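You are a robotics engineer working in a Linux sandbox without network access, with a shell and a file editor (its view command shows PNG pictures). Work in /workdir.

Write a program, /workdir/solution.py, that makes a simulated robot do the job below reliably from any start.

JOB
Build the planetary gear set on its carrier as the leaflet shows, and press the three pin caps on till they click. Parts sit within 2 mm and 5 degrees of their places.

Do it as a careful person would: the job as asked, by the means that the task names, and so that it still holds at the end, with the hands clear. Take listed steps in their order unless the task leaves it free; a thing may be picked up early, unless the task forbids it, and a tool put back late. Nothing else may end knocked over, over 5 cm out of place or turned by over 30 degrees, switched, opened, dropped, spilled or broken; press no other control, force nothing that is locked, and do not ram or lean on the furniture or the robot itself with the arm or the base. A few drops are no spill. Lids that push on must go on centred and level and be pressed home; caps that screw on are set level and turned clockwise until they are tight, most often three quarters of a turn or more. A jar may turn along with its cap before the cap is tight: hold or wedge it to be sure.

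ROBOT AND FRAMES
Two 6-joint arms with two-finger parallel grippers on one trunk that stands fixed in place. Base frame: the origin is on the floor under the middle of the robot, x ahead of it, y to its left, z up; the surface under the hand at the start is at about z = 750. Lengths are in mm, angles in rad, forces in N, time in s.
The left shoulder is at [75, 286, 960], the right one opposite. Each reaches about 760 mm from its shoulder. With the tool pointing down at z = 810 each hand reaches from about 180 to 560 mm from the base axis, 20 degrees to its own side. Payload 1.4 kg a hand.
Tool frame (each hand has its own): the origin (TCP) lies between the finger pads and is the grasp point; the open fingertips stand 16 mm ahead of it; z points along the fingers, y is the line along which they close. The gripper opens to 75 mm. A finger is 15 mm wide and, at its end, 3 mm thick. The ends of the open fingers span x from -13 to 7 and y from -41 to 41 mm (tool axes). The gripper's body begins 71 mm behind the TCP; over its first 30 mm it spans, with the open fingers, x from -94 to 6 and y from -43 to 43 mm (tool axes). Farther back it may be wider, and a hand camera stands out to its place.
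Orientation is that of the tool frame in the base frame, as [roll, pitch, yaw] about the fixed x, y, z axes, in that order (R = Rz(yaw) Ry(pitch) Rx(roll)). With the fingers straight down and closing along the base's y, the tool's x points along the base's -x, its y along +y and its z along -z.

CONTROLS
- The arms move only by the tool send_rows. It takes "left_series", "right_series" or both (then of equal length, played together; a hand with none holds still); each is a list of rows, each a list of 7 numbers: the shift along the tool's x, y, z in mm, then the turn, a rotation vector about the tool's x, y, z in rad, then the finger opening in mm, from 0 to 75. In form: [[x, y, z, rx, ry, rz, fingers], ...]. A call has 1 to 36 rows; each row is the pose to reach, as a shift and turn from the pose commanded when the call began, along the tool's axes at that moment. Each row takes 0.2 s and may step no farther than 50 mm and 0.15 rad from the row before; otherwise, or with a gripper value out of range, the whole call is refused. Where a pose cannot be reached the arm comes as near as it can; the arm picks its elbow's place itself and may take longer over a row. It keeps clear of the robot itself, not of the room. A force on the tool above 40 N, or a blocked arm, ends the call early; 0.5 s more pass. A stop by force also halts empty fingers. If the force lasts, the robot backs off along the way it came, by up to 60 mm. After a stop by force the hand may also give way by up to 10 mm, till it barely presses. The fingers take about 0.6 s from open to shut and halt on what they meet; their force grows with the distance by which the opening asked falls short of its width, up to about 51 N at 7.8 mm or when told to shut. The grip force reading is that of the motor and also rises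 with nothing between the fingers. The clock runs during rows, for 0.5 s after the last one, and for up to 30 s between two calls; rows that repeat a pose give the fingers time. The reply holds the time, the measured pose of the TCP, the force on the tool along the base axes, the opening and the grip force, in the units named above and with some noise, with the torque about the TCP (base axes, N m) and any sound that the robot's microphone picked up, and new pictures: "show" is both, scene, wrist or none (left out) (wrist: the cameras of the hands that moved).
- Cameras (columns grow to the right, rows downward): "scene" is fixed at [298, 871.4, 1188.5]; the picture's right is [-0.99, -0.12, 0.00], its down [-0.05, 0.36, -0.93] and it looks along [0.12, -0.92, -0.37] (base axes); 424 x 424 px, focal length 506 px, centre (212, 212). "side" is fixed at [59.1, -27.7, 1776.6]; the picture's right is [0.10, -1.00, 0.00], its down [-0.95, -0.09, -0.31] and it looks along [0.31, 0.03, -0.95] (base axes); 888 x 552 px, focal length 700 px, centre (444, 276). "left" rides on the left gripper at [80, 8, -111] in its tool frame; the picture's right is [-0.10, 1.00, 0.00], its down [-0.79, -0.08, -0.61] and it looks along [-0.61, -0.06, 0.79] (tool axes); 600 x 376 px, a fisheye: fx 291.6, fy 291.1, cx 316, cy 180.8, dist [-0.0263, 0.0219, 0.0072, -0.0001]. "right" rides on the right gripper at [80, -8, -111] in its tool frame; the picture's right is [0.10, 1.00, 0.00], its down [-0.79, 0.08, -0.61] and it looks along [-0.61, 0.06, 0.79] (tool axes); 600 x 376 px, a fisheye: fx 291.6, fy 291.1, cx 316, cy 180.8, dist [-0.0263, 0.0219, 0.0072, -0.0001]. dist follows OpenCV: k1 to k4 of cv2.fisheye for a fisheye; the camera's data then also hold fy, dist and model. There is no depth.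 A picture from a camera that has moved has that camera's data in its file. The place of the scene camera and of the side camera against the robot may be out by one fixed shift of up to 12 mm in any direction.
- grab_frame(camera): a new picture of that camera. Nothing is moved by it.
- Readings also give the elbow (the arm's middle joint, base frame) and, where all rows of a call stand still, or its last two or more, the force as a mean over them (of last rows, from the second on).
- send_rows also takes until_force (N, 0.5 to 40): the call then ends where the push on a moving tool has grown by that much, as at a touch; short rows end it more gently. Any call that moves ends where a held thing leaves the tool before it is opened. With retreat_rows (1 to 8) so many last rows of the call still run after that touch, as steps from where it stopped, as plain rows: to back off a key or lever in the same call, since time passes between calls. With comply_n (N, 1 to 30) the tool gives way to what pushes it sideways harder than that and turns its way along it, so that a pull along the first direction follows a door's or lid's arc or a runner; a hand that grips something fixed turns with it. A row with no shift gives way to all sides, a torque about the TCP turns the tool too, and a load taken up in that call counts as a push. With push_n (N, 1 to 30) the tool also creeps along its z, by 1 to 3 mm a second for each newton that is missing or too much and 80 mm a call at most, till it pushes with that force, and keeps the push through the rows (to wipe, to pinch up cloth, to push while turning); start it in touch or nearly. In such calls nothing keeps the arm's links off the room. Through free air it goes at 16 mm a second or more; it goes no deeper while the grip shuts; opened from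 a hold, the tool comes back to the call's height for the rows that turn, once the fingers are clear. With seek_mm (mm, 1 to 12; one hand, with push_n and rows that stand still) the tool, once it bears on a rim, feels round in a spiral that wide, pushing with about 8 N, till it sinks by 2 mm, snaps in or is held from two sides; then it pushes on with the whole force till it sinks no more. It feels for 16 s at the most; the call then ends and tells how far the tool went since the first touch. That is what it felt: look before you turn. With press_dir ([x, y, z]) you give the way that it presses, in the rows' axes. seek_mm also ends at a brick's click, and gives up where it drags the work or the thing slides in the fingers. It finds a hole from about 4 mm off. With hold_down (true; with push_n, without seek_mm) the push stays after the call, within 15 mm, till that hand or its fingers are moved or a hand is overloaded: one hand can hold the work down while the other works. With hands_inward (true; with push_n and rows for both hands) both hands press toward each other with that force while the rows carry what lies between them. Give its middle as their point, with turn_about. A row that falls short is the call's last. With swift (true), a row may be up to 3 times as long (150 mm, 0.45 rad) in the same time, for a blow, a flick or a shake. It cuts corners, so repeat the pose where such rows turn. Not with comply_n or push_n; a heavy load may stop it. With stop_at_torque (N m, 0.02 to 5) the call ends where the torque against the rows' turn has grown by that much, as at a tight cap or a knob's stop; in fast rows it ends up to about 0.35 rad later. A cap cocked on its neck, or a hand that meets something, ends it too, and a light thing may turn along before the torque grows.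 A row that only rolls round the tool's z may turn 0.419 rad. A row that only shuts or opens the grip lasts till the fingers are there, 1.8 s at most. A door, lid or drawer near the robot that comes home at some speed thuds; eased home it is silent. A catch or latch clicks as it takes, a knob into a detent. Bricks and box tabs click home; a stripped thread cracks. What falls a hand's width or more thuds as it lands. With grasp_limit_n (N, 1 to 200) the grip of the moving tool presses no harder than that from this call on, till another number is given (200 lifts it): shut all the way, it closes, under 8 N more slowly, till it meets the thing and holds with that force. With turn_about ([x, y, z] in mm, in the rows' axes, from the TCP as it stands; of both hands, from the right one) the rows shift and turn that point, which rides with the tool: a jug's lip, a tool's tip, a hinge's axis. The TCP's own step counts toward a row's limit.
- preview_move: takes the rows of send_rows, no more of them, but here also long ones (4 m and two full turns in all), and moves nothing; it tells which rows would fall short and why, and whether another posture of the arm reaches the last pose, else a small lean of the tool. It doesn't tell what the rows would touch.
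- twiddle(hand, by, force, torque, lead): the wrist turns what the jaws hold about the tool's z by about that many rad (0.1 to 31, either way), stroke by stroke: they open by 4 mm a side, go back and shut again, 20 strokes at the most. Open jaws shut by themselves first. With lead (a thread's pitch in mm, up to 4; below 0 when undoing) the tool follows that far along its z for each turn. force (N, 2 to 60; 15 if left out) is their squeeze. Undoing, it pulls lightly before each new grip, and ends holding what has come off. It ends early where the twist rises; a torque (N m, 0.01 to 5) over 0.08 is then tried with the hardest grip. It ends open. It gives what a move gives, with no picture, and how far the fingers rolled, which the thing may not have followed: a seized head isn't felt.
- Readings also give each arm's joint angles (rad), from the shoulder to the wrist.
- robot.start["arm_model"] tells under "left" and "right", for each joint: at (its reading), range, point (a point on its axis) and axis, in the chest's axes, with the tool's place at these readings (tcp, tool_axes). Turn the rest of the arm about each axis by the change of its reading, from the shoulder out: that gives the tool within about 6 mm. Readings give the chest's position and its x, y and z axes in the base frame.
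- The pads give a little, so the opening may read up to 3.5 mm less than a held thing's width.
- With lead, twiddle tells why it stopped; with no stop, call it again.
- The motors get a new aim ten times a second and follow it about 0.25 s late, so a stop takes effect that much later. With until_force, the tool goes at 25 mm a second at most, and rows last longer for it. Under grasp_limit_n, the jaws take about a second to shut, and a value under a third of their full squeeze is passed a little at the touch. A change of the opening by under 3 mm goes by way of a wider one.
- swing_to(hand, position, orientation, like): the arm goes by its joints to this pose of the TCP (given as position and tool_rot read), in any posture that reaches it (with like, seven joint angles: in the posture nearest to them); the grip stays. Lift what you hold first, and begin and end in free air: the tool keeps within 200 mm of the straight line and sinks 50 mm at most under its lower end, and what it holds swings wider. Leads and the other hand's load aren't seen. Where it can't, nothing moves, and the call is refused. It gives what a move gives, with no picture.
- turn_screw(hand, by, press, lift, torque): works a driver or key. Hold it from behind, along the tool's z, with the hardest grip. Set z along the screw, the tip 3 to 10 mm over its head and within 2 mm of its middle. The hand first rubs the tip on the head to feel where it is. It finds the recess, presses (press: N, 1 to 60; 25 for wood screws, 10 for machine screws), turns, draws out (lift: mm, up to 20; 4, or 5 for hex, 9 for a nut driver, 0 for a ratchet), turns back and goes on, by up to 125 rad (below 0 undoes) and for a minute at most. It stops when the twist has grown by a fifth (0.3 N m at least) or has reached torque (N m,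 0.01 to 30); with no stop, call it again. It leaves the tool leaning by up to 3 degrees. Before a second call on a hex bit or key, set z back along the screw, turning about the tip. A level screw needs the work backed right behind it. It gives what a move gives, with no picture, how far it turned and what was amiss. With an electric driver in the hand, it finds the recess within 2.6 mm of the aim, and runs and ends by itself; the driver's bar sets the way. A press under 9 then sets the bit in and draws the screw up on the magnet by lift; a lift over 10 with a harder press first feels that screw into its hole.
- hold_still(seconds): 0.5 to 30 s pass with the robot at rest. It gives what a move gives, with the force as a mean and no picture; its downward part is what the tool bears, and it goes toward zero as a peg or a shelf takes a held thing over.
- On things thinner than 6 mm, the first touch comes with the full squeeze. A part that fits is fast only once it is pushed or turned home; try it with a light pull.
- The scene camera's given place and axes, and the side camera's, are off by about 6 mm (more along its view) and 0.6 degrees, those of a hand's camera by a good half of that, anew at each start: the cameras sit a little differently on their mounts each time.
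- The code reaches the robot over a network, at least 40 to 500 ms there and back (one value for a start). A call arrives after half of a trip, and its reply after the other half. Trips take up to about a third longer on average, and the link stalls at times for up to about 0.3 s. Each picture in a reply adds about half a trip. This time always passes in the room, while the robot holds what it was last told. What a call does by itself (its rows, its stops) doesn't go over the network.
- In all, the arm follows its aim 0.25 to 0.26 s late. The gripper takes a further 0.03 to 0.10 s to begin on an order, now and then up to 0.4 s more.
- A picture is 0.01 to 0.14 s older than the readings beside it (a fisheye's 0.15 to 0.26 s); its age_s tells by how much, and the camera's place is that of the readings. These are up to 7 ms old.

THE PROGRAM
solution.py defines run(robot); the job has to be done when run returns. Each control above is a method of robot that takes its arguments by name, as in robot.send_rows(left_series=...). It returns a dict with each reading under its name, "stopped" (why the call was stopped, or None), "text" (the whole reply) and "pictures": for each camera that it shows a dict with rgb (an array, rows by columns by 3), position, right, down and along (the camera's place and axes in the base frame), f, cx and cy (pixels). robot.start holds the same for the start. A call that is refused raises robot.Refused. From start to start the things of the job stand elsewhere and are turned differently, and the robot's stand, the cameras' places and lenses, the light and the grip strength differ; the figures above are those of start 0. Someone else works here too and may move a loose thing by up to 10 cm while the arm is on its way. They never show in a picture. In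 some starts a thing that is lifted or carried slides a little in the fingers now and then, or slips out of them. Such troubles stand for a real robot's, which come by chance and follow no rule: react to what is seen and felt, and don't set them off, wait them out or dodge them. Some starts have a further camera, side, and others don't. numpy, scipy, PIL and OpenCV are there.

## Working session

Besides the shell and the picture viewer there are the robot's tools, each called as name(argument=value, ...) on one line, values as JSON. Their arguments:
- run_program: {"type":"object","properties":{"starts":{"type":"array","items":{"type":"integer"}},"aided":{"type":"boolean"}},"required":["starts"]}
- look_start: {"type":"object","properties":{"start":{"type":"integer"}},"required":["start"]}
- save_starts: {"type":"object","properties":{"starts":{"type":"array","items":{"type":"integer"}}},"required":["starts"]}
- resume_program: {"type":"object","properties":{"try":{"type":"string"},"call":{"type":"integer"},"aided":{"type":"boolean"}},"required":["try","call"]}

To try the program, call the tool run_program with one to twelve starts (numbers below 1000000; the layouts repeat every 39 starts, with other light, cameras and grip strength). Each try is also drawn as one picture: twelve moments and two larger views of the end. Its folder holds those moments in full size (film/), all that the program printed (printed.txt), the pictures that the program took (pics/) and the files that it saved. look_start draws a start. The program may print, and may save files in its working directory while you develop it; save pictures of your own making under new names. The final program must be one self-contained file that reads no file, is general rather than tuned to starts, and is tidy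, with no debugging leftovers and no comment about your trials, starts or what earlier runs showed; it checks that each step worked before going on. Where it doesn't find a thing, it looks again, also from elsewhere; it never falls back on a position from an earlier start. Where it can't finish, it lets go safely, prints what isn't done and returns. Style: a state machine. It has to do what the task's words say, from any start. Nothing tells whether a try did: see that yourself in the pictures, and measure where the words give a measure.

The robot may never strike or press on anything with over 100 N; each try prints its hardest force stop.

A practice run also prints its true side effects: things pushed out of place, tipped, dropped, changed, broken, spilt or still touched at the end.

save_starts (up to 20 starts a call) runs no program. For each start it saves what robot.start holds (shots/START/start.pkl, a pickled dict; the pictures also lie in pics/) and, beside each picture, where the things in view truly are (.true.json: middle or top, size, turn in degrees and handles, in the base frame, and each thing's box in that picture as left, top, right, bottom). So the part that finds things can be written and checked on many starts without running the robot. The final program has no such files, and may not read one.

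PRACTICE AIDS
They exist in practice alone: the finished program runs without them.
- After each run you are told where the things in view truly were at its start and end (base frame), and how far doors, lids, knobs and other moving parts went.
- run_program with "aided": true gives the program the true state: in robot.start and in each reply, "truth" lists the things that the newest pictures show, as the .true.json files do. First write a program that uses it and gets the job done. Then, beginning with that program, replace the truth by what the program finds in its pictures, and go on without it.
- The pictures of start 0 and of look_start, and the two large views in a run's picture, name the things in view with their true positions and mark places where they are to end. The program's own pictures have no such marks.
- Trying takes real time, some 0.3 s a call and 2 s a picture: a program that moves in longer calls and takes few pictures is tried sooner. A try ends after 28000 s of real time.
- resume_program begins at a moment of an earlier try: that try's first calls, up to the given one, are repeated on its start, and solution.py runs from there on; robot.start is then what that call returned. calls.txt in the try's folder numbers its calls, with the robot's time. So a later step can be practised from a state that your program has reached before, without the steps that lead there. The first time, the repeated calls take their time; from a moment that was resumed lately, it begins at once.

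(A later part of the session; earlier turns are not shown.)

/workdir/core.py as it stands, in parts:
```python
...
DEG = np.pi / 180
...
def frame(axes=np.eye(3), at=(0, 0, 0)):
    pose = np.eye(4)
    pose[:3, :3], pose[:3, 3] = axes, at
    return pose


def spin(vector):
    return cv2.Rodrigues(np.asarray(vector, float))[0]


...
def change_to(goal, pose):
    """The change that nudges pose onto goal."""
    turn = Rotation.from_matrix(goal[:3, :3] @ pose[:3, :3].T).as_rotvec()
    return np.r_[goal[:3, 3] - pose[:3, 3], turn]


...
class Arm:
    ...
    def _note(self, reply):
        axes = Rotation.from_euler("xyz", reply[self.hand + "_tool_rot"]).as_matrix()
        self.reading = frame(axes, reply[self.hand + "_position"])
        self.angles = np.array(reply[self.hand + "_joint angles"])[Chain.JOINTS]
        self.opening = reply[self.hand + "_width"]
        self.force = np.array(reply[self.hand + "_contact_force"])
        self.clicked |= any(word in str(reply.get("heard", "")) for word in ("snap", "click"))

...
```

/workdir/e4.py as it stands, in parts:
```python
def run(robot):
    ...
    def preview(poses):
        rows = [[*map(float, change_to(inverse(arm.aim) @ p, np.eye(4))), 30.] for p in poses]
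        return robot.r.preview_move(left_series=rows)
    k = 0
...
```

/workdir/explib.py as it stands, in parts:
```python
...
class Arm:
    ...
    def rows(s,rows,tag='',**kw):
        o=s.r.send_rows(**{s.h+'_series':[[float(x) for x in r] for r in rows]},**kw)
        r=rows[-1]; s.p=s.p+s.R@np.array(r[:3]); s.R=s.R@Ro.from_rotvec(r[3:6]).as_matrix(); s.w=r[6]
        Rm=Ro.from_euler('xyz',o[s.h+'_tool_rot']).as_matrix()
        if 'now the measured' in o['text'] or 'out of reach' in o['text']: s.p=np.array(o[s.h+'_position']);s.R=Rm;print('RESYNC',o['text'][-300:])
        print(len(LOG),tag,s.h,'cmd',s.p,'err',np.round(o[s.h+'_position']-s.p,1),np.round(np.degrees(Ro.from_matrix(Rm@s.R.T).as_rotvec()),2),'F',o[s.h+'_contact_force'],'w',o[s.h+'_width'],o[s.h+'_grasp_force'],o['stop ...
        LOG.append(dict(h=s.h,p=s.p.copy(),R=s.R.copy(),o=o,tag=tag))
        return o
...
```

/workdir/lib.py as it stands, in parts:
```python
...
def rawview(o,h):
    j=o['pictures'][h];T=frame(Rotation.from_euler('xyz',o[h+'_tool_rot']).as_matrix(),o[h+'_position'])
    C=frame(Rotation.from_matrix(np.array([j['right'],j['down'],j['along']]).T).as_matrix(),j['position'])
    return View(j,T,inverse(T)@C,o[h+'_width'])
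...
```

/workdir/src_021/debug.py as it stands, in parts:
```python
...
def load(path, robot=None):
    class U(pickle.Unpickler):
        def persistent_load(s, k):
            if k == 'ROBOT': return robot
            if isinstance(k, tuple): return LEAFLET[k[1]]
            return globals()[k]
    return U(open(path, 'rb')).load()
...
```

View /workdir/runs/021_start207/film.png

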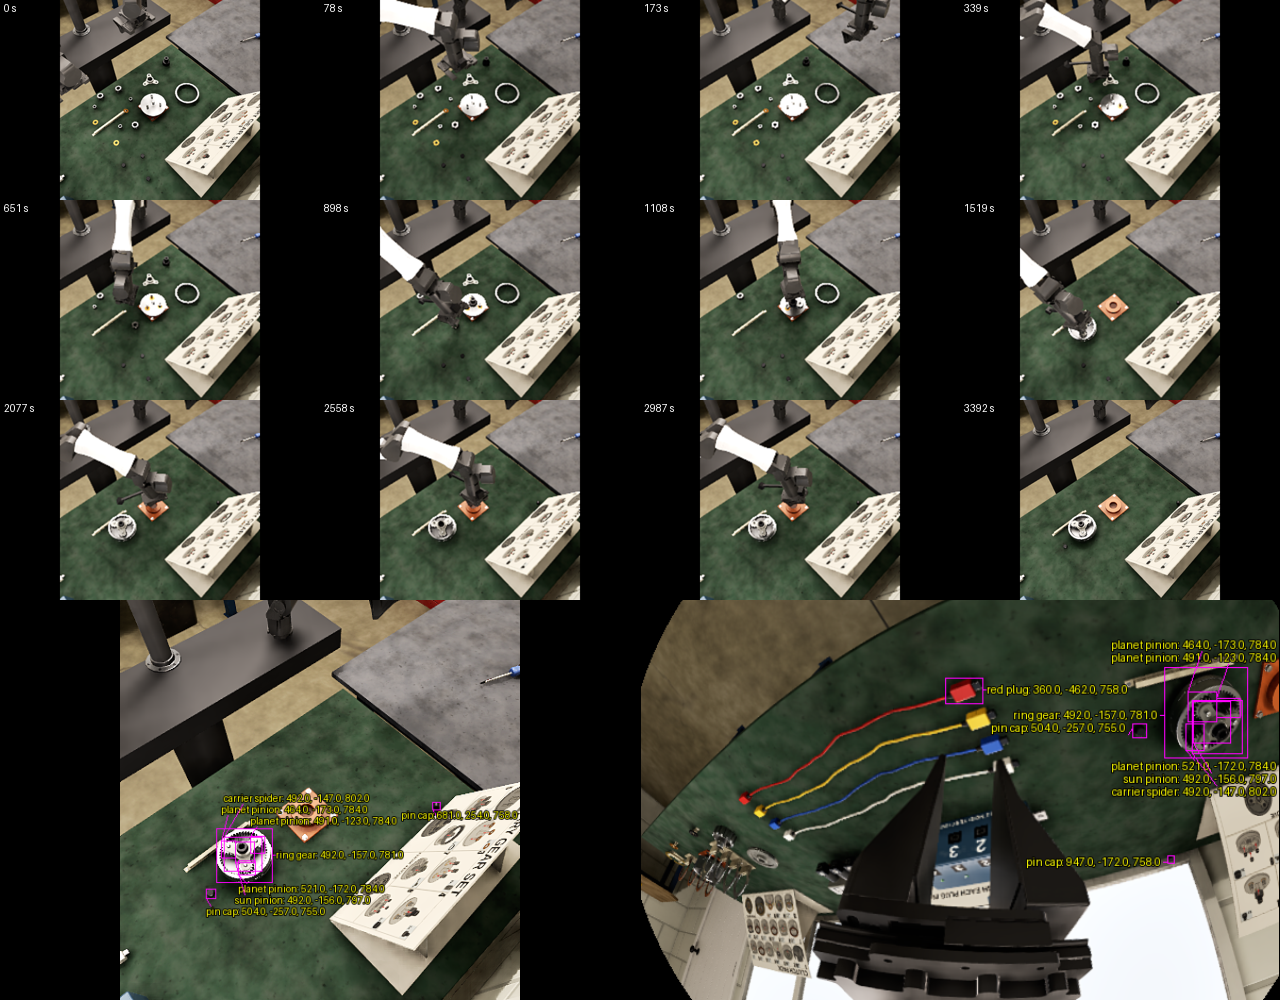

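```bash
cd /workdir && awk '$1>=548 && $1<=622' runs/021_start207/notes.txt | cut -c1-210
```

```text
549 held -0.5:0.10 -4.3:0.04 -6.5:0.00 -10.0:0.09 [-0.   -0.01] [-0.  0. -0.]
549 carrier [-0.22  1.4  -0.16] [ 0.48  0.34 -0.04] 0.60 0.28
550 descend [ 1.79 -1.88  8.06] [-0.15 -0.36 -0.32] lead [-1.79  1.88 -3.93] lag 5.0 [-5.1 -3.9 -0.5]
551 descend [-4.51 -3.28  1.06] [-1.16  1.03 -0.02] lead [-1.96 -1.57 -4.94] lag 5.0 [4.8 3.1 0.8]
552 descend [-3.81 -4.78 -7.04] [-1.29  1.35 -0.13] lead [-0.09  0.5   0.  ] lag 0.0 [0.2 1.2 0.2]
553 held -0.4:0.19 -2.3:0.09 -6.9:0.14 -9.4:0.29 [-0.04  0.04] [-0.02 -0.02 -0.  ]
553 carrier [-0.03 -0.47 -0.15] [0.01 0.05 0.  ] 0.53 0.28
554 descend [ 2.11  0.45 10.68] [ 0.07 -0.56 -0.18] lead [-2.11 -0.45 -5.1 ] lag 5.6 [1.3 1.  0.6]
555 descend [0.71 0.45 4.88] [-0.06 -0.37 -0.09] lead [-7.85 -5.82 -6.64] lag 6.8 [-3.4 -3.3 -0.4]
556 descend [ 1.21 -0.05  2.58] [-0.25 -0.14 -0.15] lead [-7.9  -5.01 -9.29] lag 9.4 [0.7 0.4 0.5]
557 descend [0.61 0.35 2.38] [ 0.02 -0.58 -0.09] lead [ -7.51  -5.54 -11.65] lag 11.8 [1.1 1.3 0.1]
558 descend [ 1.01 -0.15  2.18] [-0.02 -0.47 -0.09] lead [ -9.26  -6.08 -13.9 ] lag 14.1 [-0.3 -0.1  1.1]
559 descend [ 1.81 -0.65  2.28] [-0.04 -0.3  -0.18] lead [-11.48  -6.61 -16.41] lag 16.7 [2.  0.4 2.8]
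560 descend [1.01 0.25 1.58] [-0.11 -0.39 -0.12] lead [-12.14  -8.6  -18.08] lag 18.5 [1.1 0.6 2.9]
560 *   lowered to -1.4 [ 1.03  0.31 -1.51] [1.1 0.6 2.9]
561 press 6.0 [509.8   23.97 825.07] [-0.2 -0.1  5.2]
562 press 8.5 [509.88  23.26 824.02] [-0.5 -0.3  7.1]
563 press 11.0 [509.06  22.34 822.59] [-3.  -0.9  9.3]
564 press 13.5 [508.61  22.4  822.21] [ 3.   2.  10.7]
565 press 16.0 [507.94  22.17 820.72] [ 0.2  1.  14.1]
566 press 18.5 [507.64  23.03 819.54] [ 0.4  1.1 16.8]
567     {} heard: thud | stops so far: 1 | stopped in row 6 (right hand): the arm was blocked; the commanded pose is now the measured one
567 SETBACK stopped in row 6 (right hand): the arm was blocked; the commanded pose is now the measured one
567 STATE recover
568     {} stops so far: 1
568 STATE set_aside
569     {} stops so far: 1
570     {'show': 'wrist'} stops so far: 1
570 held 1.3:0.21 -3.0:0.20 -7.8:0.17 -8.4:0.19 [0.01 0.01] [-0.01  0.02 -0.  ]
571     {} stops so far: 1
571 descend [23.81 -5.13 51.04] [-0.2  -5.46 -1.18] lead [-23.81   5.13 -34.27] lag 6.8 [-3.6 -3.1 11.2]
572     {} stops so far: 1
572 descend [19.61 -6.43 54.34] [-0.77 -3.94 -1.15] lead [-30.04   3.28 -13.69] lag 14.9 [ 3.3 -1.1 -0.9]
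573     {} stops so far: 1
574     {} stops so far: 1
574 STATE choose
574 STATE inspect
575     {} stops so far: 1
576     {} stops so far: 1
577     {'show': 'wrist'} stops so far: 1
578     {} stops so far: 1
579     {} stops so far: 1
580     {'show': 'wrist'} stops so far: 1
581     {} stops so far: 1
582     {'show': 'wrist'} stops so far: 1
582 inspected cap [ 509.03 -174.05  750.  ] 2.4 [0. 0. 0.] 0
582 * not confirmed cap [ 509.03 -174.05] 2.4 0
582 STATE choose
582 STATE search
582 * SEARCH cap [ 509.03 -174.05  750.  ]
583     {} stops so far: 1
584     {'show': 'wrist'} stops so far: 1
585     {} stops so far: 1
586     {'show': 'wrist'} stops so far: 1
587     {} stops so far: 1
588     {'show': 'wrist'} stops so far: 1
588 STATE choose
588 STATE inspect
589     {} stops so far: 1
590     {'show': 'wrist'} stops so far: 1
590 inspected cap [ 708.5  -212.68  750.  ] 4.0 [0. 0. 0.] 1
590 STATE pick
590 * STEP 12 cap [ 708.5  -212.68  750.  ] right lean 40 pick 10 put 60 cost 2.6 via [320.  24.]
591     {} stops so far: 1
592     {'show': 'wrist'} stops so far: 1
592 pregrasp cap [ 4.13 -1.    0.09] 0.66 1.00
593     {} stops so far: 2, the hardest at 40 N | stopped in row 12 (right hand): the force on the tool passed its limit at 40 N (the readings are from after the stop); the commanded pose is now the measured on
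593 SETBACK stopped in row 12 (right hand): the force on the tool passed its limit at 40 N (the readings are from after the stop); the commanded pose is now the measured one
593 STATE recover
593 STATE choose
593 STATE inspect
594     {} stops so far: 2, the hardest at 40 N
595     {} stops so far: 2, the hardest at 40 N
596     {'show': 'wrist'} stops so far: 2, the hardest at 40 N
596 inspected cap [ 708.65 -212.53  750.  ] 4.0 [0. 0. 0.] 1
596 STATE pick
596 * STEP 12 cap [ 708.65 -212.53  750.  ] right lean 50 pick 340 put 70 cost 5.9 via [320.  24.]
597     {} stops so far: 2, the hardest at 40 N
598     {'show': 'wrist'} stops so far: 2, the hardest at 40 N
598 pregrasp cap [-2.    3.09 -0.11] 0.55 1.00
599     {} stops so far: 2, the hardest at 40 N
599 descend [ 3.07 -1.46 28.98] [-0.19 -0.83  0.16] lead [-0.92  0.44  0.  ] lag 0.0 [ 0.5 -0.2  0. ]
600     {} stops so far: 2, the hardest at 40 N
600 descend [ 0.57  0.74 22.48] [ 0.12 -0.35 -0.02] lead [-0.17 -0.22 -0.5 ] lag 0.5 [-2.7 -0.5  0.2]
601     {} stops so far: 2, the hardest at 40 N
601 descend [ 2.17  0.44 19.68] [ 0.23 -0.63 -0.1 ] lead [-2.17 -0.44 -4.7 ] lag 4.7 [0.6 0.3 0.3]
602     {} stops so far: 2, the hardest at 40 N
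602 descend [-5.53 -0.96  8.08] [-0.24  1.46 -0.02] lead [-0.34  0.01 -0.1 ] lag 0.1 [-0.4 -0.6  0. ]
603     {} stops so far: 2, the hardest at 40 N
603 descend [1.17 2.04 5.78] [0.14 0.12 0.07] lead [-1.17 -2.04 -4.8 ] lag 4.8 [ 6.3  1.4 -1. ]
604     {} stops so far: 2, the hardest at 40 N
604 descend [-5.23  0.54 -2.02] [-0.08  1.5  -0.  ] lead [-0.98 -1.42 -2.73] lag 2.8 [-5.1 -1.2  0.9]
605     {} stops so far: 2, the hardest at 40 N
605 gripped 0.0 [-4.67  0.46  0.9 ] held [ 4.08  0.   20.98]
606     {} stops so far: 2, the hardest at 40 N
607     {} stops so far: 2, the hardest at 40 N
607 SETBACK the fingers did not close on the cap
607 STATE recover
607 STATE choose
607 STATE inspect
608     {} stops so far: 2, the hardest at 40 N
609     {} stops so far: 2, the hardest at 40 N
610     {'show': 'wrist'} stops so far: 2, the hardest at 40 N
611     {} stops so far: 2, the hardest at 40 N
612     {'show': 'wrist'} stops so far: 2, the hardest at 40 N
613     {} stops so far: 2, the hardest at 40 N
614     {'show': 'wrist'} stops so far: 2, the hardest at 40 N
614 inspected cap [ 708.65 -212.53  750.  ] 4.0 [0. 0. 0.] 0
614 * not confirmed cap [ 708.65 -212.53] 4.0 0
614 STATE choose
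614 STATE search
614 * SEARCH cap [ 708.65 -212.53  750.  ]
615     {} stops so far: 2, the hardest at 40 N
616     {'show': 'wrist'} stops so far: 2, the hardest at 40 N
617     {} stops so far: 2, the hardest at 40 N
618     {'show': 'wrist'} stops so far: 2, the hardest at 40 N
619     {} stops so far: 2, the hardest at 40 N
620     {'show': 'wrist'} stops so far: 2, the hardest at 40 N
620 STATE choose
620 STATE inspect
621     {} stops so far: 2, the hardest at 40 N
622     {'show': 'wrist'} stops so far: 2, the hardest at 40 N
622 inspected cap [ 604.69 -252.51  750.  ] 4.0 [0. 0. 0.] 1
622 STATE pick
622 * STEP 12 cap [ 604.69 -252.51  750.  ] right lean 30 pick 0 put 0 cost 8.3 
```

```bash
cd /workdir && awk '($1>=110 && $1<=143) || ($1>=256 && $1<=297)|| ($1>=458 && $1<=465)' runs/021_start220/notes.txt | grep -v STATE | cut -c1-230
```

```text
110 inspected washer [431.82 -85.84 750.18] 4.0 [-0.45 -0.81  0.  ] 2
110 * STEP 1 washer [431.82 -85.84 750.18] right lean 0 pick 30 put 320 cost 3.6 
112 pregrasp washer [-0.1  -0.94  0.02] 0.79 1.00
113 descend [ 0.19  1.53 21.41] [ 0.33 -0.44  0.04] lead [-0.06 -0.46  0.  ] lag 0.0 [0.2 0.4 0.8]
114 descend [ 0.39  0.53 15.71] [ 0.19 -0.19 -0.08] lead [-0.12 -0.16 -1.3 ] lag 1.3 [0.1 0.  0.8]
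115 descend [-0.81 -0.67  9.31] [-0.1   0.37 -0.08] lead [ 0.24  0.2  -0.61] lag 0.6 [0.1 0.8 0.6]
116 descend [-0.61  0.63  7.11] [-0.1   0.11  0.14] lead [ 0.61 -0.63 -5.41] lag 5.4 [3.1 2.1 2.4]
117 descend [-0.71 -0.57  6.41] [-0.2   0.32 -0.09] lead [-2.16 -1.35 -7.42] lag 7.4 [-1.6 -1.   2.7]
117 table touched at 0.41
118 gripped 22.4 [-0.4  -0.42  0.47] held [-0.92  0.   16.49]
119 gauge [ 0.74 -0.18  0.02] [0.1 0.1 0. ] 0.73 0.71
123 held -0.4:0.51 -0.6:0.57 -6.4:0.02 -10.1:0.11 [0.04 0.01] [-0.04 -0.18  0.  ]
123 carrier [1.64 3.55 0.89] [-0.43  0.11 -0.06] 0.66 0.46
124 descend [22.92 19.7  12.41] [ 5.13 -5.49 -0.03] lead [-22.92 -19.7   -7.15] lag 12.4 [-0.5 -1.5 -0.6]
125 descend [18.82 15.9  -6.79] [ 3.52 -3.85 -0.75] lead [-6.95 -7.11  0.  ] lag 0.0 [-26.2 -25.   -2.2]
126 held -0.5:0.61 -0.6:0.55 -2.4:0.12 -9.9:0.07 [0.03 0.08] [ 0.07 -0.06  0.  ]
126 carrier [3.71 2.58 0.75] [-0.52  0.28  1.5 ] 0.61 0.44
126 * carrier turned 1.5
127     {} stops so far: 1, the hardest at 40 N | stopped in row 3 (right hand): the force on the tool passed its limit at 40 N (the readings are from after the stop); the commanded pose is now the measured one
127 SETBACK stopped in row 3 (right hand): the force on the tool passed its limit at 40 N (the readings are from after the stop); the commanded pose is now the measured one
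128     {} stops so far: 1, the hardest at 40 N
129     {} stops so far: 1, the hardest at 40 N
130     {'show': 'wrist'} stops so far: 1, the hardest at 40 N
130 held -0.1:0.60 -0.5:0.65 -7.3:0.06 -10.0:0.15 [0.   0.11] [-0.06  0.27 -0.  ]
131     {} stops so far: 1, the hardest at 40 N
131 descend [-4.2  -4.05 26.94] [-0.52  0.22  0.35] lead [1.26 1.22 0.  ] lag 0.0 [-1.7 -0.8 -0.6]
132     {} stops so far: 1, the hardest at 40 N
132 descend [-1.2  -1.85 17.74] [-0.2   0.29  0.14] lead [0.36 0.56 0.  ] lag 0.0 [2.  1.7 0.4]
133     {} stops so far: 1, the hardest at 40 N
133 descend [-0.4   0.05 11.14] [-0.12  0.1   0.07] lead [ 0.12 -0.01 -0.4 ] lag 0.4 [-2.2 -2.7 -0.1]
134     {} stops so far: 1, the hardest at 40 N
134 descend [ 0.9  -0.35  6.64] [-0.05 -0.01 -0.05] lead [-0.9   0.35 -2.9 ] lag 2.9 [-0.2 -0.7  1.2]
135     {} stops so far: 1, the hardest at 40 N
135 descend [ 1.4  -0.65  5.94] [-0.05 -0.01 -0.05] lead [-1.4   0.65 -8.84] lag 8.8 [-1.6 -2.   3.8]
136     {} stops so far: 1, the hardest at 40 N
137     {} stops so far: 1, the hardest at 40 N
138     {} stops so far: 1, the hardest at 40 N
139     {} stops so far: 1, the hardest at 40 N
140     {'show': 'wrist'} stops so far: 1, the hardest at 40 N
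141     {} stops so far: 1, the hardest at 40 N
142     {'show': 'wrist'} stops so far: 1, the hardest at 40 N
142 inspected washer [430.3  -81.7  748.23] 4.0 [-0.49  0.42  0.  ] 2
142 * STEP 1 washer [430.3  -81.7  748.23] right lean 0 pick 60 put 140 cost 3.8 
143     {} stops so far: 1, the hardest at 40 N
256     {'show': 'wrist'} stops so far: 1, the hardest at 40 N
256 inspected bearing [ 285.59 -207.32  750.  ] 4.0 [0. 0. 0.] 1
256 * STEP 4 bearing [ 285.59 -207.32  750.  ] right lean 0 pick 20 put 140 cost 0.8 
257     {} stops so far: 1, the hardest at 40 N
258     {'show': 'wrist'} stops so far: 1, the hardest at 40 N
258 pregrasp bearing [-1.15 -1.45 -0.06] 0.48 1.00
259     {} stops so far: 1, the hardest at 40 N
259 descend [ 0.63  0.6  25.31] [ 0.32 -0.08  0.09] lead [-0.19 -0.18 -0.49] lag 0.5 [ 0.8 -0.8  0.2]
260     {} stops so far: 1, the hardest at 40 N
260 descend [ 1.83  0.3  18.91] [ 0.41 -0.17  0.03] lead [-0.55 -0.09 -1.09] lag 1.1 [-0.3  0.   1.1]
261     {} stops so far: 1, the hardest at 40 N
261 descend [-0.47  0.3  10.11] [-0.04  0.1   0.  ] lead [ 0.14 -0.09  0.  ] lag 0.0 [-0.2 -0.6  0.6]
262     {} stops so far: 1, the hardest at 40 N
262 descend [-1.87  0.9   4.11] [-0.08  0.21  0.  ] lead [ 0.56 -0.27 -1.  ] lag 1.0 [-0.4 -0.8 -0.1]
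263     {} stops so far: 1, the hardest at 40 N
263 descend [-0.17  0.1  -0.49] [-0.08  0.21  0.06] lead [ 0.05 -0.03 -0.51] lag 0.5 [-0.1 -0.2  0.9]
264     {} stops so far: 1, the hardest at 40 N
264 gripped 14.3 [ 0.77  0.59 -1.16] held [-0.16  0.   22.56]
265     {'show': 'wrist'} stops so far: 1, the hardest at 40 N
265 gauge [ 0.51 -0.04  0.01] [ 0.12 -0.08  0.  ] 0.46 0.48
266     {} stops so far: 1, the hardest at 40 N
267     {} stops so far: 1, the hardest at 40 N
268     {} stops so far: 1, the hardest at 40 N
269     {} stops so far: 1, the hardest at 40 N
270     {'show': 'wrist'} stops so far: 1, the hardest at 40 N
270 held -1.3:0.32 -1.5:0.24 -5.0:0.09 -9.0:0.00 [-0.11 -0.05] [ 0.23 -0.05  0.  ]
270 carrier [1.1  3.79 2.35] [ 0.29  0.31 -0.86] 0.47 0.76
271     {} stops so far: 1, the hardest at 40 N
271 descend [12.25 14.98  6.98] [ 3.84 -3.43 -0.01] lead [-3.67 -4.5  -0.6 ] lag 0.6 [-3.1 -4.7 -0.5]
272     {} stops so far: 1, the hardest at 40 N
272 descend [ 6.15 10.28 -8.32] [ 2.02 -1.43  0.28] lead [-1.84 -3.09  0.  ] lag 0.0 [ 3.2  4.  -1.5]
273     {'show': 'wrist'} stops so far: 1, the hardest at 40 N
273 held -0.4:0.28 -1.4:0.19 -6.9:0.11 -9.7:0.14 [0.03 0.08] [ 0.01 -0.14 -0.01]
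273 carrier [ 0.26 -0.4  -0.77] [-0.66  0.46 -0.2 ] 0.48 0.74
274     {} stops so far: 1, the hardest at 40 N
274 descend [14.47 17.64 41.29] [ 5.13 -3.63 -0.2 ] lead [-14.47 -17.64  -6.95] lag 4.3 [-3.2 -4.1 -2.5]
275     {} right hand out of reach, approached as far as the arm can: row 9 (row 9: joint 4 at its end (1 is at the shoulder); short by 3.0 mm and 0.0 rad) | stops so far: 1, the hardest at 40 N
275 SETBACK the arm did not get there
276     {} stops so far: 1, the hardest at 40 N
277     {} right hand out of reach, approached as far as the arm can: row 2 (row 2: joint 4 at its end (1 is at the shoulder); short by 9.0 mm and 0.0 rad) | stops so far: 1, the hardest at 40 N
277 SETBACK the arm did not get there
278     {} stops so far: 1, the hardest at 40 N
279     {} stops so far: 1, the hardest at 40 N
280     {'show': 'wrist'} stops so far: 1, the hardest at 40 N
280 held -0.0:0.36 -1.8:0.15 -5.8:0.02 -9.0:0.00 [ 0.01 -0.01] [ 0.09 -0.04 -0.01]
281     {} stops so far: 1, the hardest at 40 N
281 descend [-30.53 -41.99  75.22] [-7.33  5.53  0.25] lead [ 9.16 12.6   0.  ] lag 0.0 [0.6 1.1 0.1]
282     {} stops so far: 1, the hardest at 40 N
282 descend [-10.03 -15.19  65.22] [-2.9   1.76 -0.15] lead [3.01 4.56 0.  ] lag 0.0 [-1.5 -1.5  1.4]
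283     {} stops so far: 1, the hardest at 40 N
283 descend [-2.33 -4.39 58.52] [-0.82  0.49 -0.02] lead [ 0.7   1.32 -0.3 ] lag 0.3 [ 2.6  0.  -0.3]
284     {} stops so far: 1, the hardest at 40 N
284 descend [ 0.87 -0.29 51.82] [-0.15  0.06  0.32] lead [-0.26  0.09 -0.6 ] lag 0.6 [-0.4 -0.5 -0.2]
285     {} stops so far: 1, the hardest at 40 N
285 descend [ 0.17  0.11 44.82] [ 0.17 -0.07 -0.18] lead [-0.05 -0.03 -0.6 ] lag 0.6 [-0.5 -1.   0.5]
286     {} stops so far: 1, the hardest at 40 N
286 descend [-0.43  0.21 38.32] [ 0.17 -0.07 -0.18] lead [ 0.13 -0.06 -1.1 ] lag 1.1 [ 0.2 -0.3  0.8]
287     {} stops so far: 1, the hardest at 40 N
287 descend [-1.03 -0.59 30.82] [0.06 0.25 0.04] lead [ 0.31  0.18 -0.6 ] lag 0.6 [-1.   0.1  1. ]
288     {} stops so far: 1, the hardest at 40 N
288 descend [-0.23  0.71 23.82] [-0.05  0.27  0.32] lead [ 0.07 -0.21 -0.6 ] lag 0.6 [ 1.5 -0.5 -1.6]
289     {} stops so far: 1, the hardest at 40 N
289 descend [-0.33 -0.09 17.22] [ 0.13 -0.    0.05] lead [ 0.1   0.03 -1.  ] lag 1.0 [-0.4  0.2 -0.2]
290     {} stops so far: 1, the hardest at 40 N
290 descend [0.17 0.21 9.82] [ 0.13 -0.    0.05] lead [-0.05 -0.06 -0.6 ] lag 0.6 [ 0.4 -0.2  0.5]
291     {} stops so far: 1, the hardest at 40 N
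291 descend [0.07 0.61 4.92] [0.04 0.13 0.27] lead [-0.07 -0.61 -2.7 ] lag 2.7 [ 1.4 -0.6  4.4]
292     {} stops so far: 1, the hardest at 40 N
293     {} stops so far: 1, the hardest at 40 N
294     {} stops so far: 1, the hardest at 40 N
295     {} stops so far: 1, the hardest at 40 N
296     {'show': 'wrist'} stops so far: 1, the hardest at 40 N
296 inspected bearing [ 284.32 -203.33  750.  ] 4.0 [0. 0. 0.] 1
296 * STEP 4 bearing [ 284.32 -203.33  750.  ] right lean 0 pick 350 put 310 cost 1.0 
297     {} stops so far: 1, the hardest at 40 N
458     {'show': 'wrist'} stops so far: 1, the hardest at 40 N
458 inspected planet [496.51 -81.   750.  ] 4.0 [0. 0. 0.] 1
458 * STEP 8 planet [496.51 -81.   750.  ] right lean 0 pick 60 put 150 cost 1.3 
459     {} stops so far: 1, the hardest at 40 N
460     {'show': 'wrist'} stops so far: 1, the hardest at 40 N
460 pregrasp planet [ 5.49  4.04 -0.09] 0.66 1.00
461     {} stops so far: 2, the hardest at 40 N | stopped in row 12 (right hand): the force on the tool passed its limit at 40 N (the readings are from after the stop); the commanded pose is now the measured one
461 SETBACK stopped in row 12 (right hand): the force on the tool passed its limit at 40 N (the readings are from after the stop); the commanded pose is now the measured one
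462     {} stops so far: 2, the hardest at 40 N
463     {} stops so far: 2, the hardest at 40 N
464     {'show': 'wrist'} stops so far: 2, the hardest at 40 N
464 inspected planet [ 622.69 -183.54  750.  ] 4.0 [0. 0. 0.] 1
464 * STEP 8 planet [ 622.69 -183.54  750.  ] right lean 30 pick 10 put 60 cost 1.4 via [320. 132.]
465     {} stops so far: 2, the hardest at 40 N
```

```bash
cd /workdir && cat > calls.py <<'EOF'
from lib import *
D=load('runs/%s/log.pkl'%sys.argv[1]); a,b=map(int,sys.argv[2].split('-')); prev=None
for l in D['LOG']:
    if a-1<=l['n']<=b:
        h='left' if 'left_series' in l['kw'] else 'right'; rows=np.array(l['kw'][h+'_series']); o=l['o']
        T=frame(Rotation.from_euler('xyz',o[h+'_tool_rot']).as_matrix(),o[h+'_position'])
        if prev is not None and prev[0]==h:
            E=prev[1]@frame(spin(rows[-1,3:6]),rows[-1,:3]); c=change_to(T,E); m=change_to(E,prev[1])
            print(l['n'],h[0],len(rows),'asked',m[:3].round(1),(m[3:]/DEG).round(1),'miss',c[:3].round(1),(c[3:]/DEG).round(1),'at',T[:3,3].round(0),'q',np.array(o[h+'_joint angles'])[[0,1,3,4,5,6]],'F',np.array(o[h+'_contact_force']),'w',o[h+'_width'],'dt %.1f'%(o['time']-prev[2]))
        prev=(h,T,o['time'])
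EOF
python3 calls.py 021_start220 119-127; echo;  python3 calls.py 021_start220 266-275; echo; python3 calls.py 021_start220 457-462;  echo; python3 calls.py 021_start207 589-594; python3 show.py runs/021_start207 n:538-570 3
```

```text
119 r 1 asked [0. 0. 0.] [0. 0. 0.] miss [0. 0. 0.] [0. 0. 0.] at [442. -67. 767.] q [0.54 0.98 1.23 0.85 1.57 0.05] F [-0.1 -0.3  3.4] w 22.4 dt 0.7
120 r 1 asked [2.  1.7 7.5] [ 0.2 -0.4 -0. ] miss [-0.2 -1.1 -6. ] [0.  0.2 0. ] at [443. -66. 768.] q [0.54 0.98 1.22 0.85 1.57 0.05] F [ 3.2  2.1 -0.5] w 22.4 dt 1.0
121 r 4 asked [-0.1 -0.1 22. ] [0. 0. 0.] miss [-3.9 -1.2 -9.3] [-0.6  0.8  0.1] at [439. -67. 781.] q [0.54 0.96 1.21 0.91 1.57 0.05] F [-0.4 -0.3 -1.2] w 22.4 dt 1.4
122 r 19 asked [-27.4 162.6  66.8] [  4.7   3.7 -69.8] miss [-0.6  0.5  3. ] [ 0.1 -0.6  0.2] at [411.  96. 851.] q [0.76 1.13 0.6  1.32 1.57 1.49] F [-5.6 -4.6 -1.4] w 22.4 dt 4.4
123 r 1 asked [0. 0. 0.] [0. 0. 0.] miss [-0.3 -0.3  0.4] [-0.   0.2 -0. ] at [411.  95. 851.] q [0.76 1.13 0.6  1.32 1.57 1.49] F [-3.4 -3.  -0.4] w 22.4 dt 0.8
124 r 12 asked [ 1.6  4.4 -4.9] [-0.4  0.1 -0.1] miss [25.  20.3 12.2] [ 5.3 -5.6 -0.3] at [438. 120. 859.] q [0.76 1.22 0.41 1.29 1.57 1.5 ] F [-0.5 -1.5 -0.6] w 22.4 dt 3.1
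125 r 12 asked [-3.6 -7.  -9. ] [-2.6  1.4 -0.1] miss [ -0.5   3.2 -10.2] [ 1.   0.2 -0.6] at [434. 116. 840.] q [0.76 1.24 0.46 1.28 1.57 1.51] F [-26.2 -25.   -2.2] w 22.4 dt 3.0
126 r 1 asked [0. 0. 0.] [0. 0. 0.] miss [-1.7 -1.2 -3.2] [-0.3  0.5 -0. ] at [432. 115. 836.] q [0.76 1.24 0.46 1.28 1.57 1.51] F [-24.1 -23.5  -2.3] w 22.4 dt 0.8
127 r 12 asked [-8.5 -5.5 -7.3] [-2.2  2.5  0.5] miss [13.4  8.   1. ] [ 2.8 -2.8 -0.9] at [437. 118. 830.] q [0.76 1.26 0.45 1.26 1.57 1.51] F [ 3.2  3.2 -0.4] w 22.4 dt 1.1

266 r 1 asked [ 0.9  0.7 -0. ] [ 0.1 -0.2 -0. ] miss [-0.9 -0.7  0. ] [-0.1  0.2  0. ] at [ 300. -194.  771.] q [0.4  0.39 2.28 0.39 1.57 0.08] F [ 0.3  0.1 -0.3] w 14.3 dt 0.9
267 r 4 asked [-0. -0. 22.] [0. 0. 0.] miss [-0.5  0.1 -2.2] [-0.1  0.2  0.1] at [ 300. -194.  791.] q [0.4  0.33 2.26 0.47 1.57 0.09] F [-0.4  0.1 -0.7] w 14.3 dt 1.4
268 r 36 asked [110.1 237.2  96.3] [ -5.1  -4.7 103.2] miss [ 2.9 -1.8  3.4] [ 0.3 -0.6 -0.5] at [412.  41. 890.] q [ 0.85  0.89  0.89  1.25  1.56 -1.26] F [0.9 1.  0.5] w 14.3 dt 7.8
269 r 6 asked [  1.6  56.8 -25.5] [-0.7 -1.  16.4] miss [-1.7  2.   1.4] [ 0.2 -0.1  0.1] at [412. 100. 866.] q [ 0.93  1.15  0.51  1.38  1.57 -1.48] F [-3.9 -5.8 -1.3] w 14.3 dt 1.8
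270 r 1 asked [0. 0. 0.] [0. 0. 0.] miss [0.3 0.3 1.9] [ 0.1 -0.1  0.1] at [413. 100. 868.] q [ 0.93  1.15  0.51  1.38  1.57 -1.48] F [-3.8 -4.  -1.2] w 14.3 dt 0.8
271 r 12 asked [ 1.8  4.1 -6.9] [ 0.3  0.4 -0.8] miss [10.6 14.3  0.6] [ 3.1 -2.7  0.3] at [425. 119. 862.] q [ 0.93  1.21  0.41  1.33  1.56 -1.47] F [-3.1 -4.7 -0.5] w 14.3 dt 3.1
272 r 12 asked [ -8.4 -10.3  -7.3] [-2.7  2.4  0. ] miss [ 2.3  5.6 -8. ] [ 0.9 -0.4  0.3] at [419. 114. 847.] q [ 0.93  1.24  0.42  1.35  1.55 -1.47] F [ 3.2  4.  -1.5] w 14.3 dt 3.1
273 r 1 asked [0. 0. 0.] [0. 0. 0.] miss [ 0.7 -0.4  2.7] [ 0.3 -0.2 -0.1] at [420. 114. 849.] q [ 0.93  1.23  0.42  1.35  1.55 -1.47] F [ 1.3  2.  -1.2] w 14.3 dt 0.8
274 r 12 asked [-3.7 -6.  -2.7] [-2.1  1.5 -0.4] miss [11.9 14.9  4.4] [ 4.2 -3.  -0.2] at [428. 123. 851.] q [ 0.93  1.25  0.38  1.32  1.55 -1.46] F [-3.2 -4.1 -2.5] w 14.3 dt 3.2
275 r 12 asked [-3.4 -2.7 -1.5] [-0.9  1.2  0. ] miss [2.1 1.5 3.4] [ 0.8 -1.  -0.1] at [427. 122. 853.] q [ 0.93  1.24  0.39  1.33  1.55 -1.46] F [-2.9 -4.6 -2. ] w 14.3 dt 2.5

457 r 2 asked [0. 0. 0.] [0. 0. 0.] miss [ 1.  -0.1  1.3] [ 0.1 -0.2  0.2] at [496. -59. 878.] q [0.5  1.03 0.68 1.25 1.57 0.07] F [-2.4 -0.6 -0.2] w 75.1 dt 1.2
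458 r 1 asked [0. 0. 0.] [0. 0. 0.] miss [0.  0.1 0. ] [0. 0. 0.] at [496. -59. 878.] q [0.5  1.03 0.68 1.25 1.57 0.07] F [-2.3 -0.7 -0.5] w 75.1 dt 0.8
459 r 12 asked [ 10.3  -0.  -69.9] [-6.   1.9 33.1] miss [ 0.5 -2.4  1.7] [ 0.   0.2 -0.3] at [507. -61. 810.] q [ 0.53  1.24  0.54  1.26  1.56 -0.47] F [ 4.   2.2 -0.2] w 42.9 dt 4.6
460 r 1 asked [0. 0. 0.] [0. 0. 0.] miss [-0.4  0.3 -0.6] [0. 0. 0.] at [506. -61. 809.] q [ 0.53  1.24  0.54  1.26  1.56 -0.47] F [0.2 0.  0.1] w 42.9 dt 0.7
461 r 12 asked [ 5.5  4.7 -6.9] [0. 0. 0.] miss [ -7.   -5.  -27.7] [-1.5  1.6  0.2] at [505. -61. 774.] q [ 0.53  1.34  0.49  1.25  1.57 -0.47] F [-0.8 -0.2 -2.6] w 42.9 dt 3.0
462 r 14 asked [  99.9 -105.1  104.1] [ 15.  -16.9 -47.1] miss [ 0.9  0.1 10.2] [ 0.6 -1.4  0.4] at [ 606. -166.  889.] q [0.23 1.01 0.71 0.96 1.57 0.07] F [-1.3 -0.2 -0.5] w 42.9 dt 5.0

589 r 14 asked [157.3 -52.8  -4.6] [ -7.9 -34.7  35.3] miss [-1.1 -0.7  3.5] [ 0.1  0.2 -0.5] at [ 662. -204.  875.] q [0.15 1.05 0.75 0.7  1.59 0.13] F [-8.  -0.8 -0.6] w 75.0 dt 8.5
590 r 1 asked [0. 0. 0.] [0. 0. 0.] miss [0.5 0.3 0. ] [-0.  -0.1 -0. ] at [ 663. -204.  875.] q [0.15 1.05 0.75 0.7  1.59 0.13] F [-2.3 -0.1 -0.2] w 75.0 dt 1.0
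591 r 6 asked [ 47.4   1.6 -76.8] [ 0.7 -4.9  2.3] miss [-0.4 -0.3  1.5] [ 0.1 -0.3 -0. ] at [ 710. -203.  800.] q [0.14 1.33 0.53 0.54 1.56 0.08] F [-1.4  0.3 -0.5] w 26.2 dt 6.2
592 r 1 asked [0. 0. 0.] [0. 0. 0.] miss [0.6 0.1 0.9] [ 0.1 -0.2  0.1] at [ 711. -202.  801.] q [0.14 1.34 0.53 0.54 1.56 0.08] F [-6.1 -0.6 -0.9] w 26.2 dt 1.0
593 r 12 asked [ 4.3 -0.8 -7. ] [-0.  0. -0.] miss [ -5.8  -0.5 -16.4] [-0.2  1.5  0. ] at [ 709. -204.  778.] q [0.14 1.41 0.46 0.56 1.56 0.08] F [ 5.7  0.7 -1.8] w 26.2 dt 3.5
594 r 5 asked [-43.4  -1.5 101.7] [ 0.2  2.8 -2.5] miss [-1.9 -1.5 -7.5] [-0.2  1.4 -0. ] at [ 664. -207.  872.] q [0.15 1.06 0.74 0.7  1.58 0.13] F [8.5 0.6 1. ] w 26.2 dt 5.6
5
```

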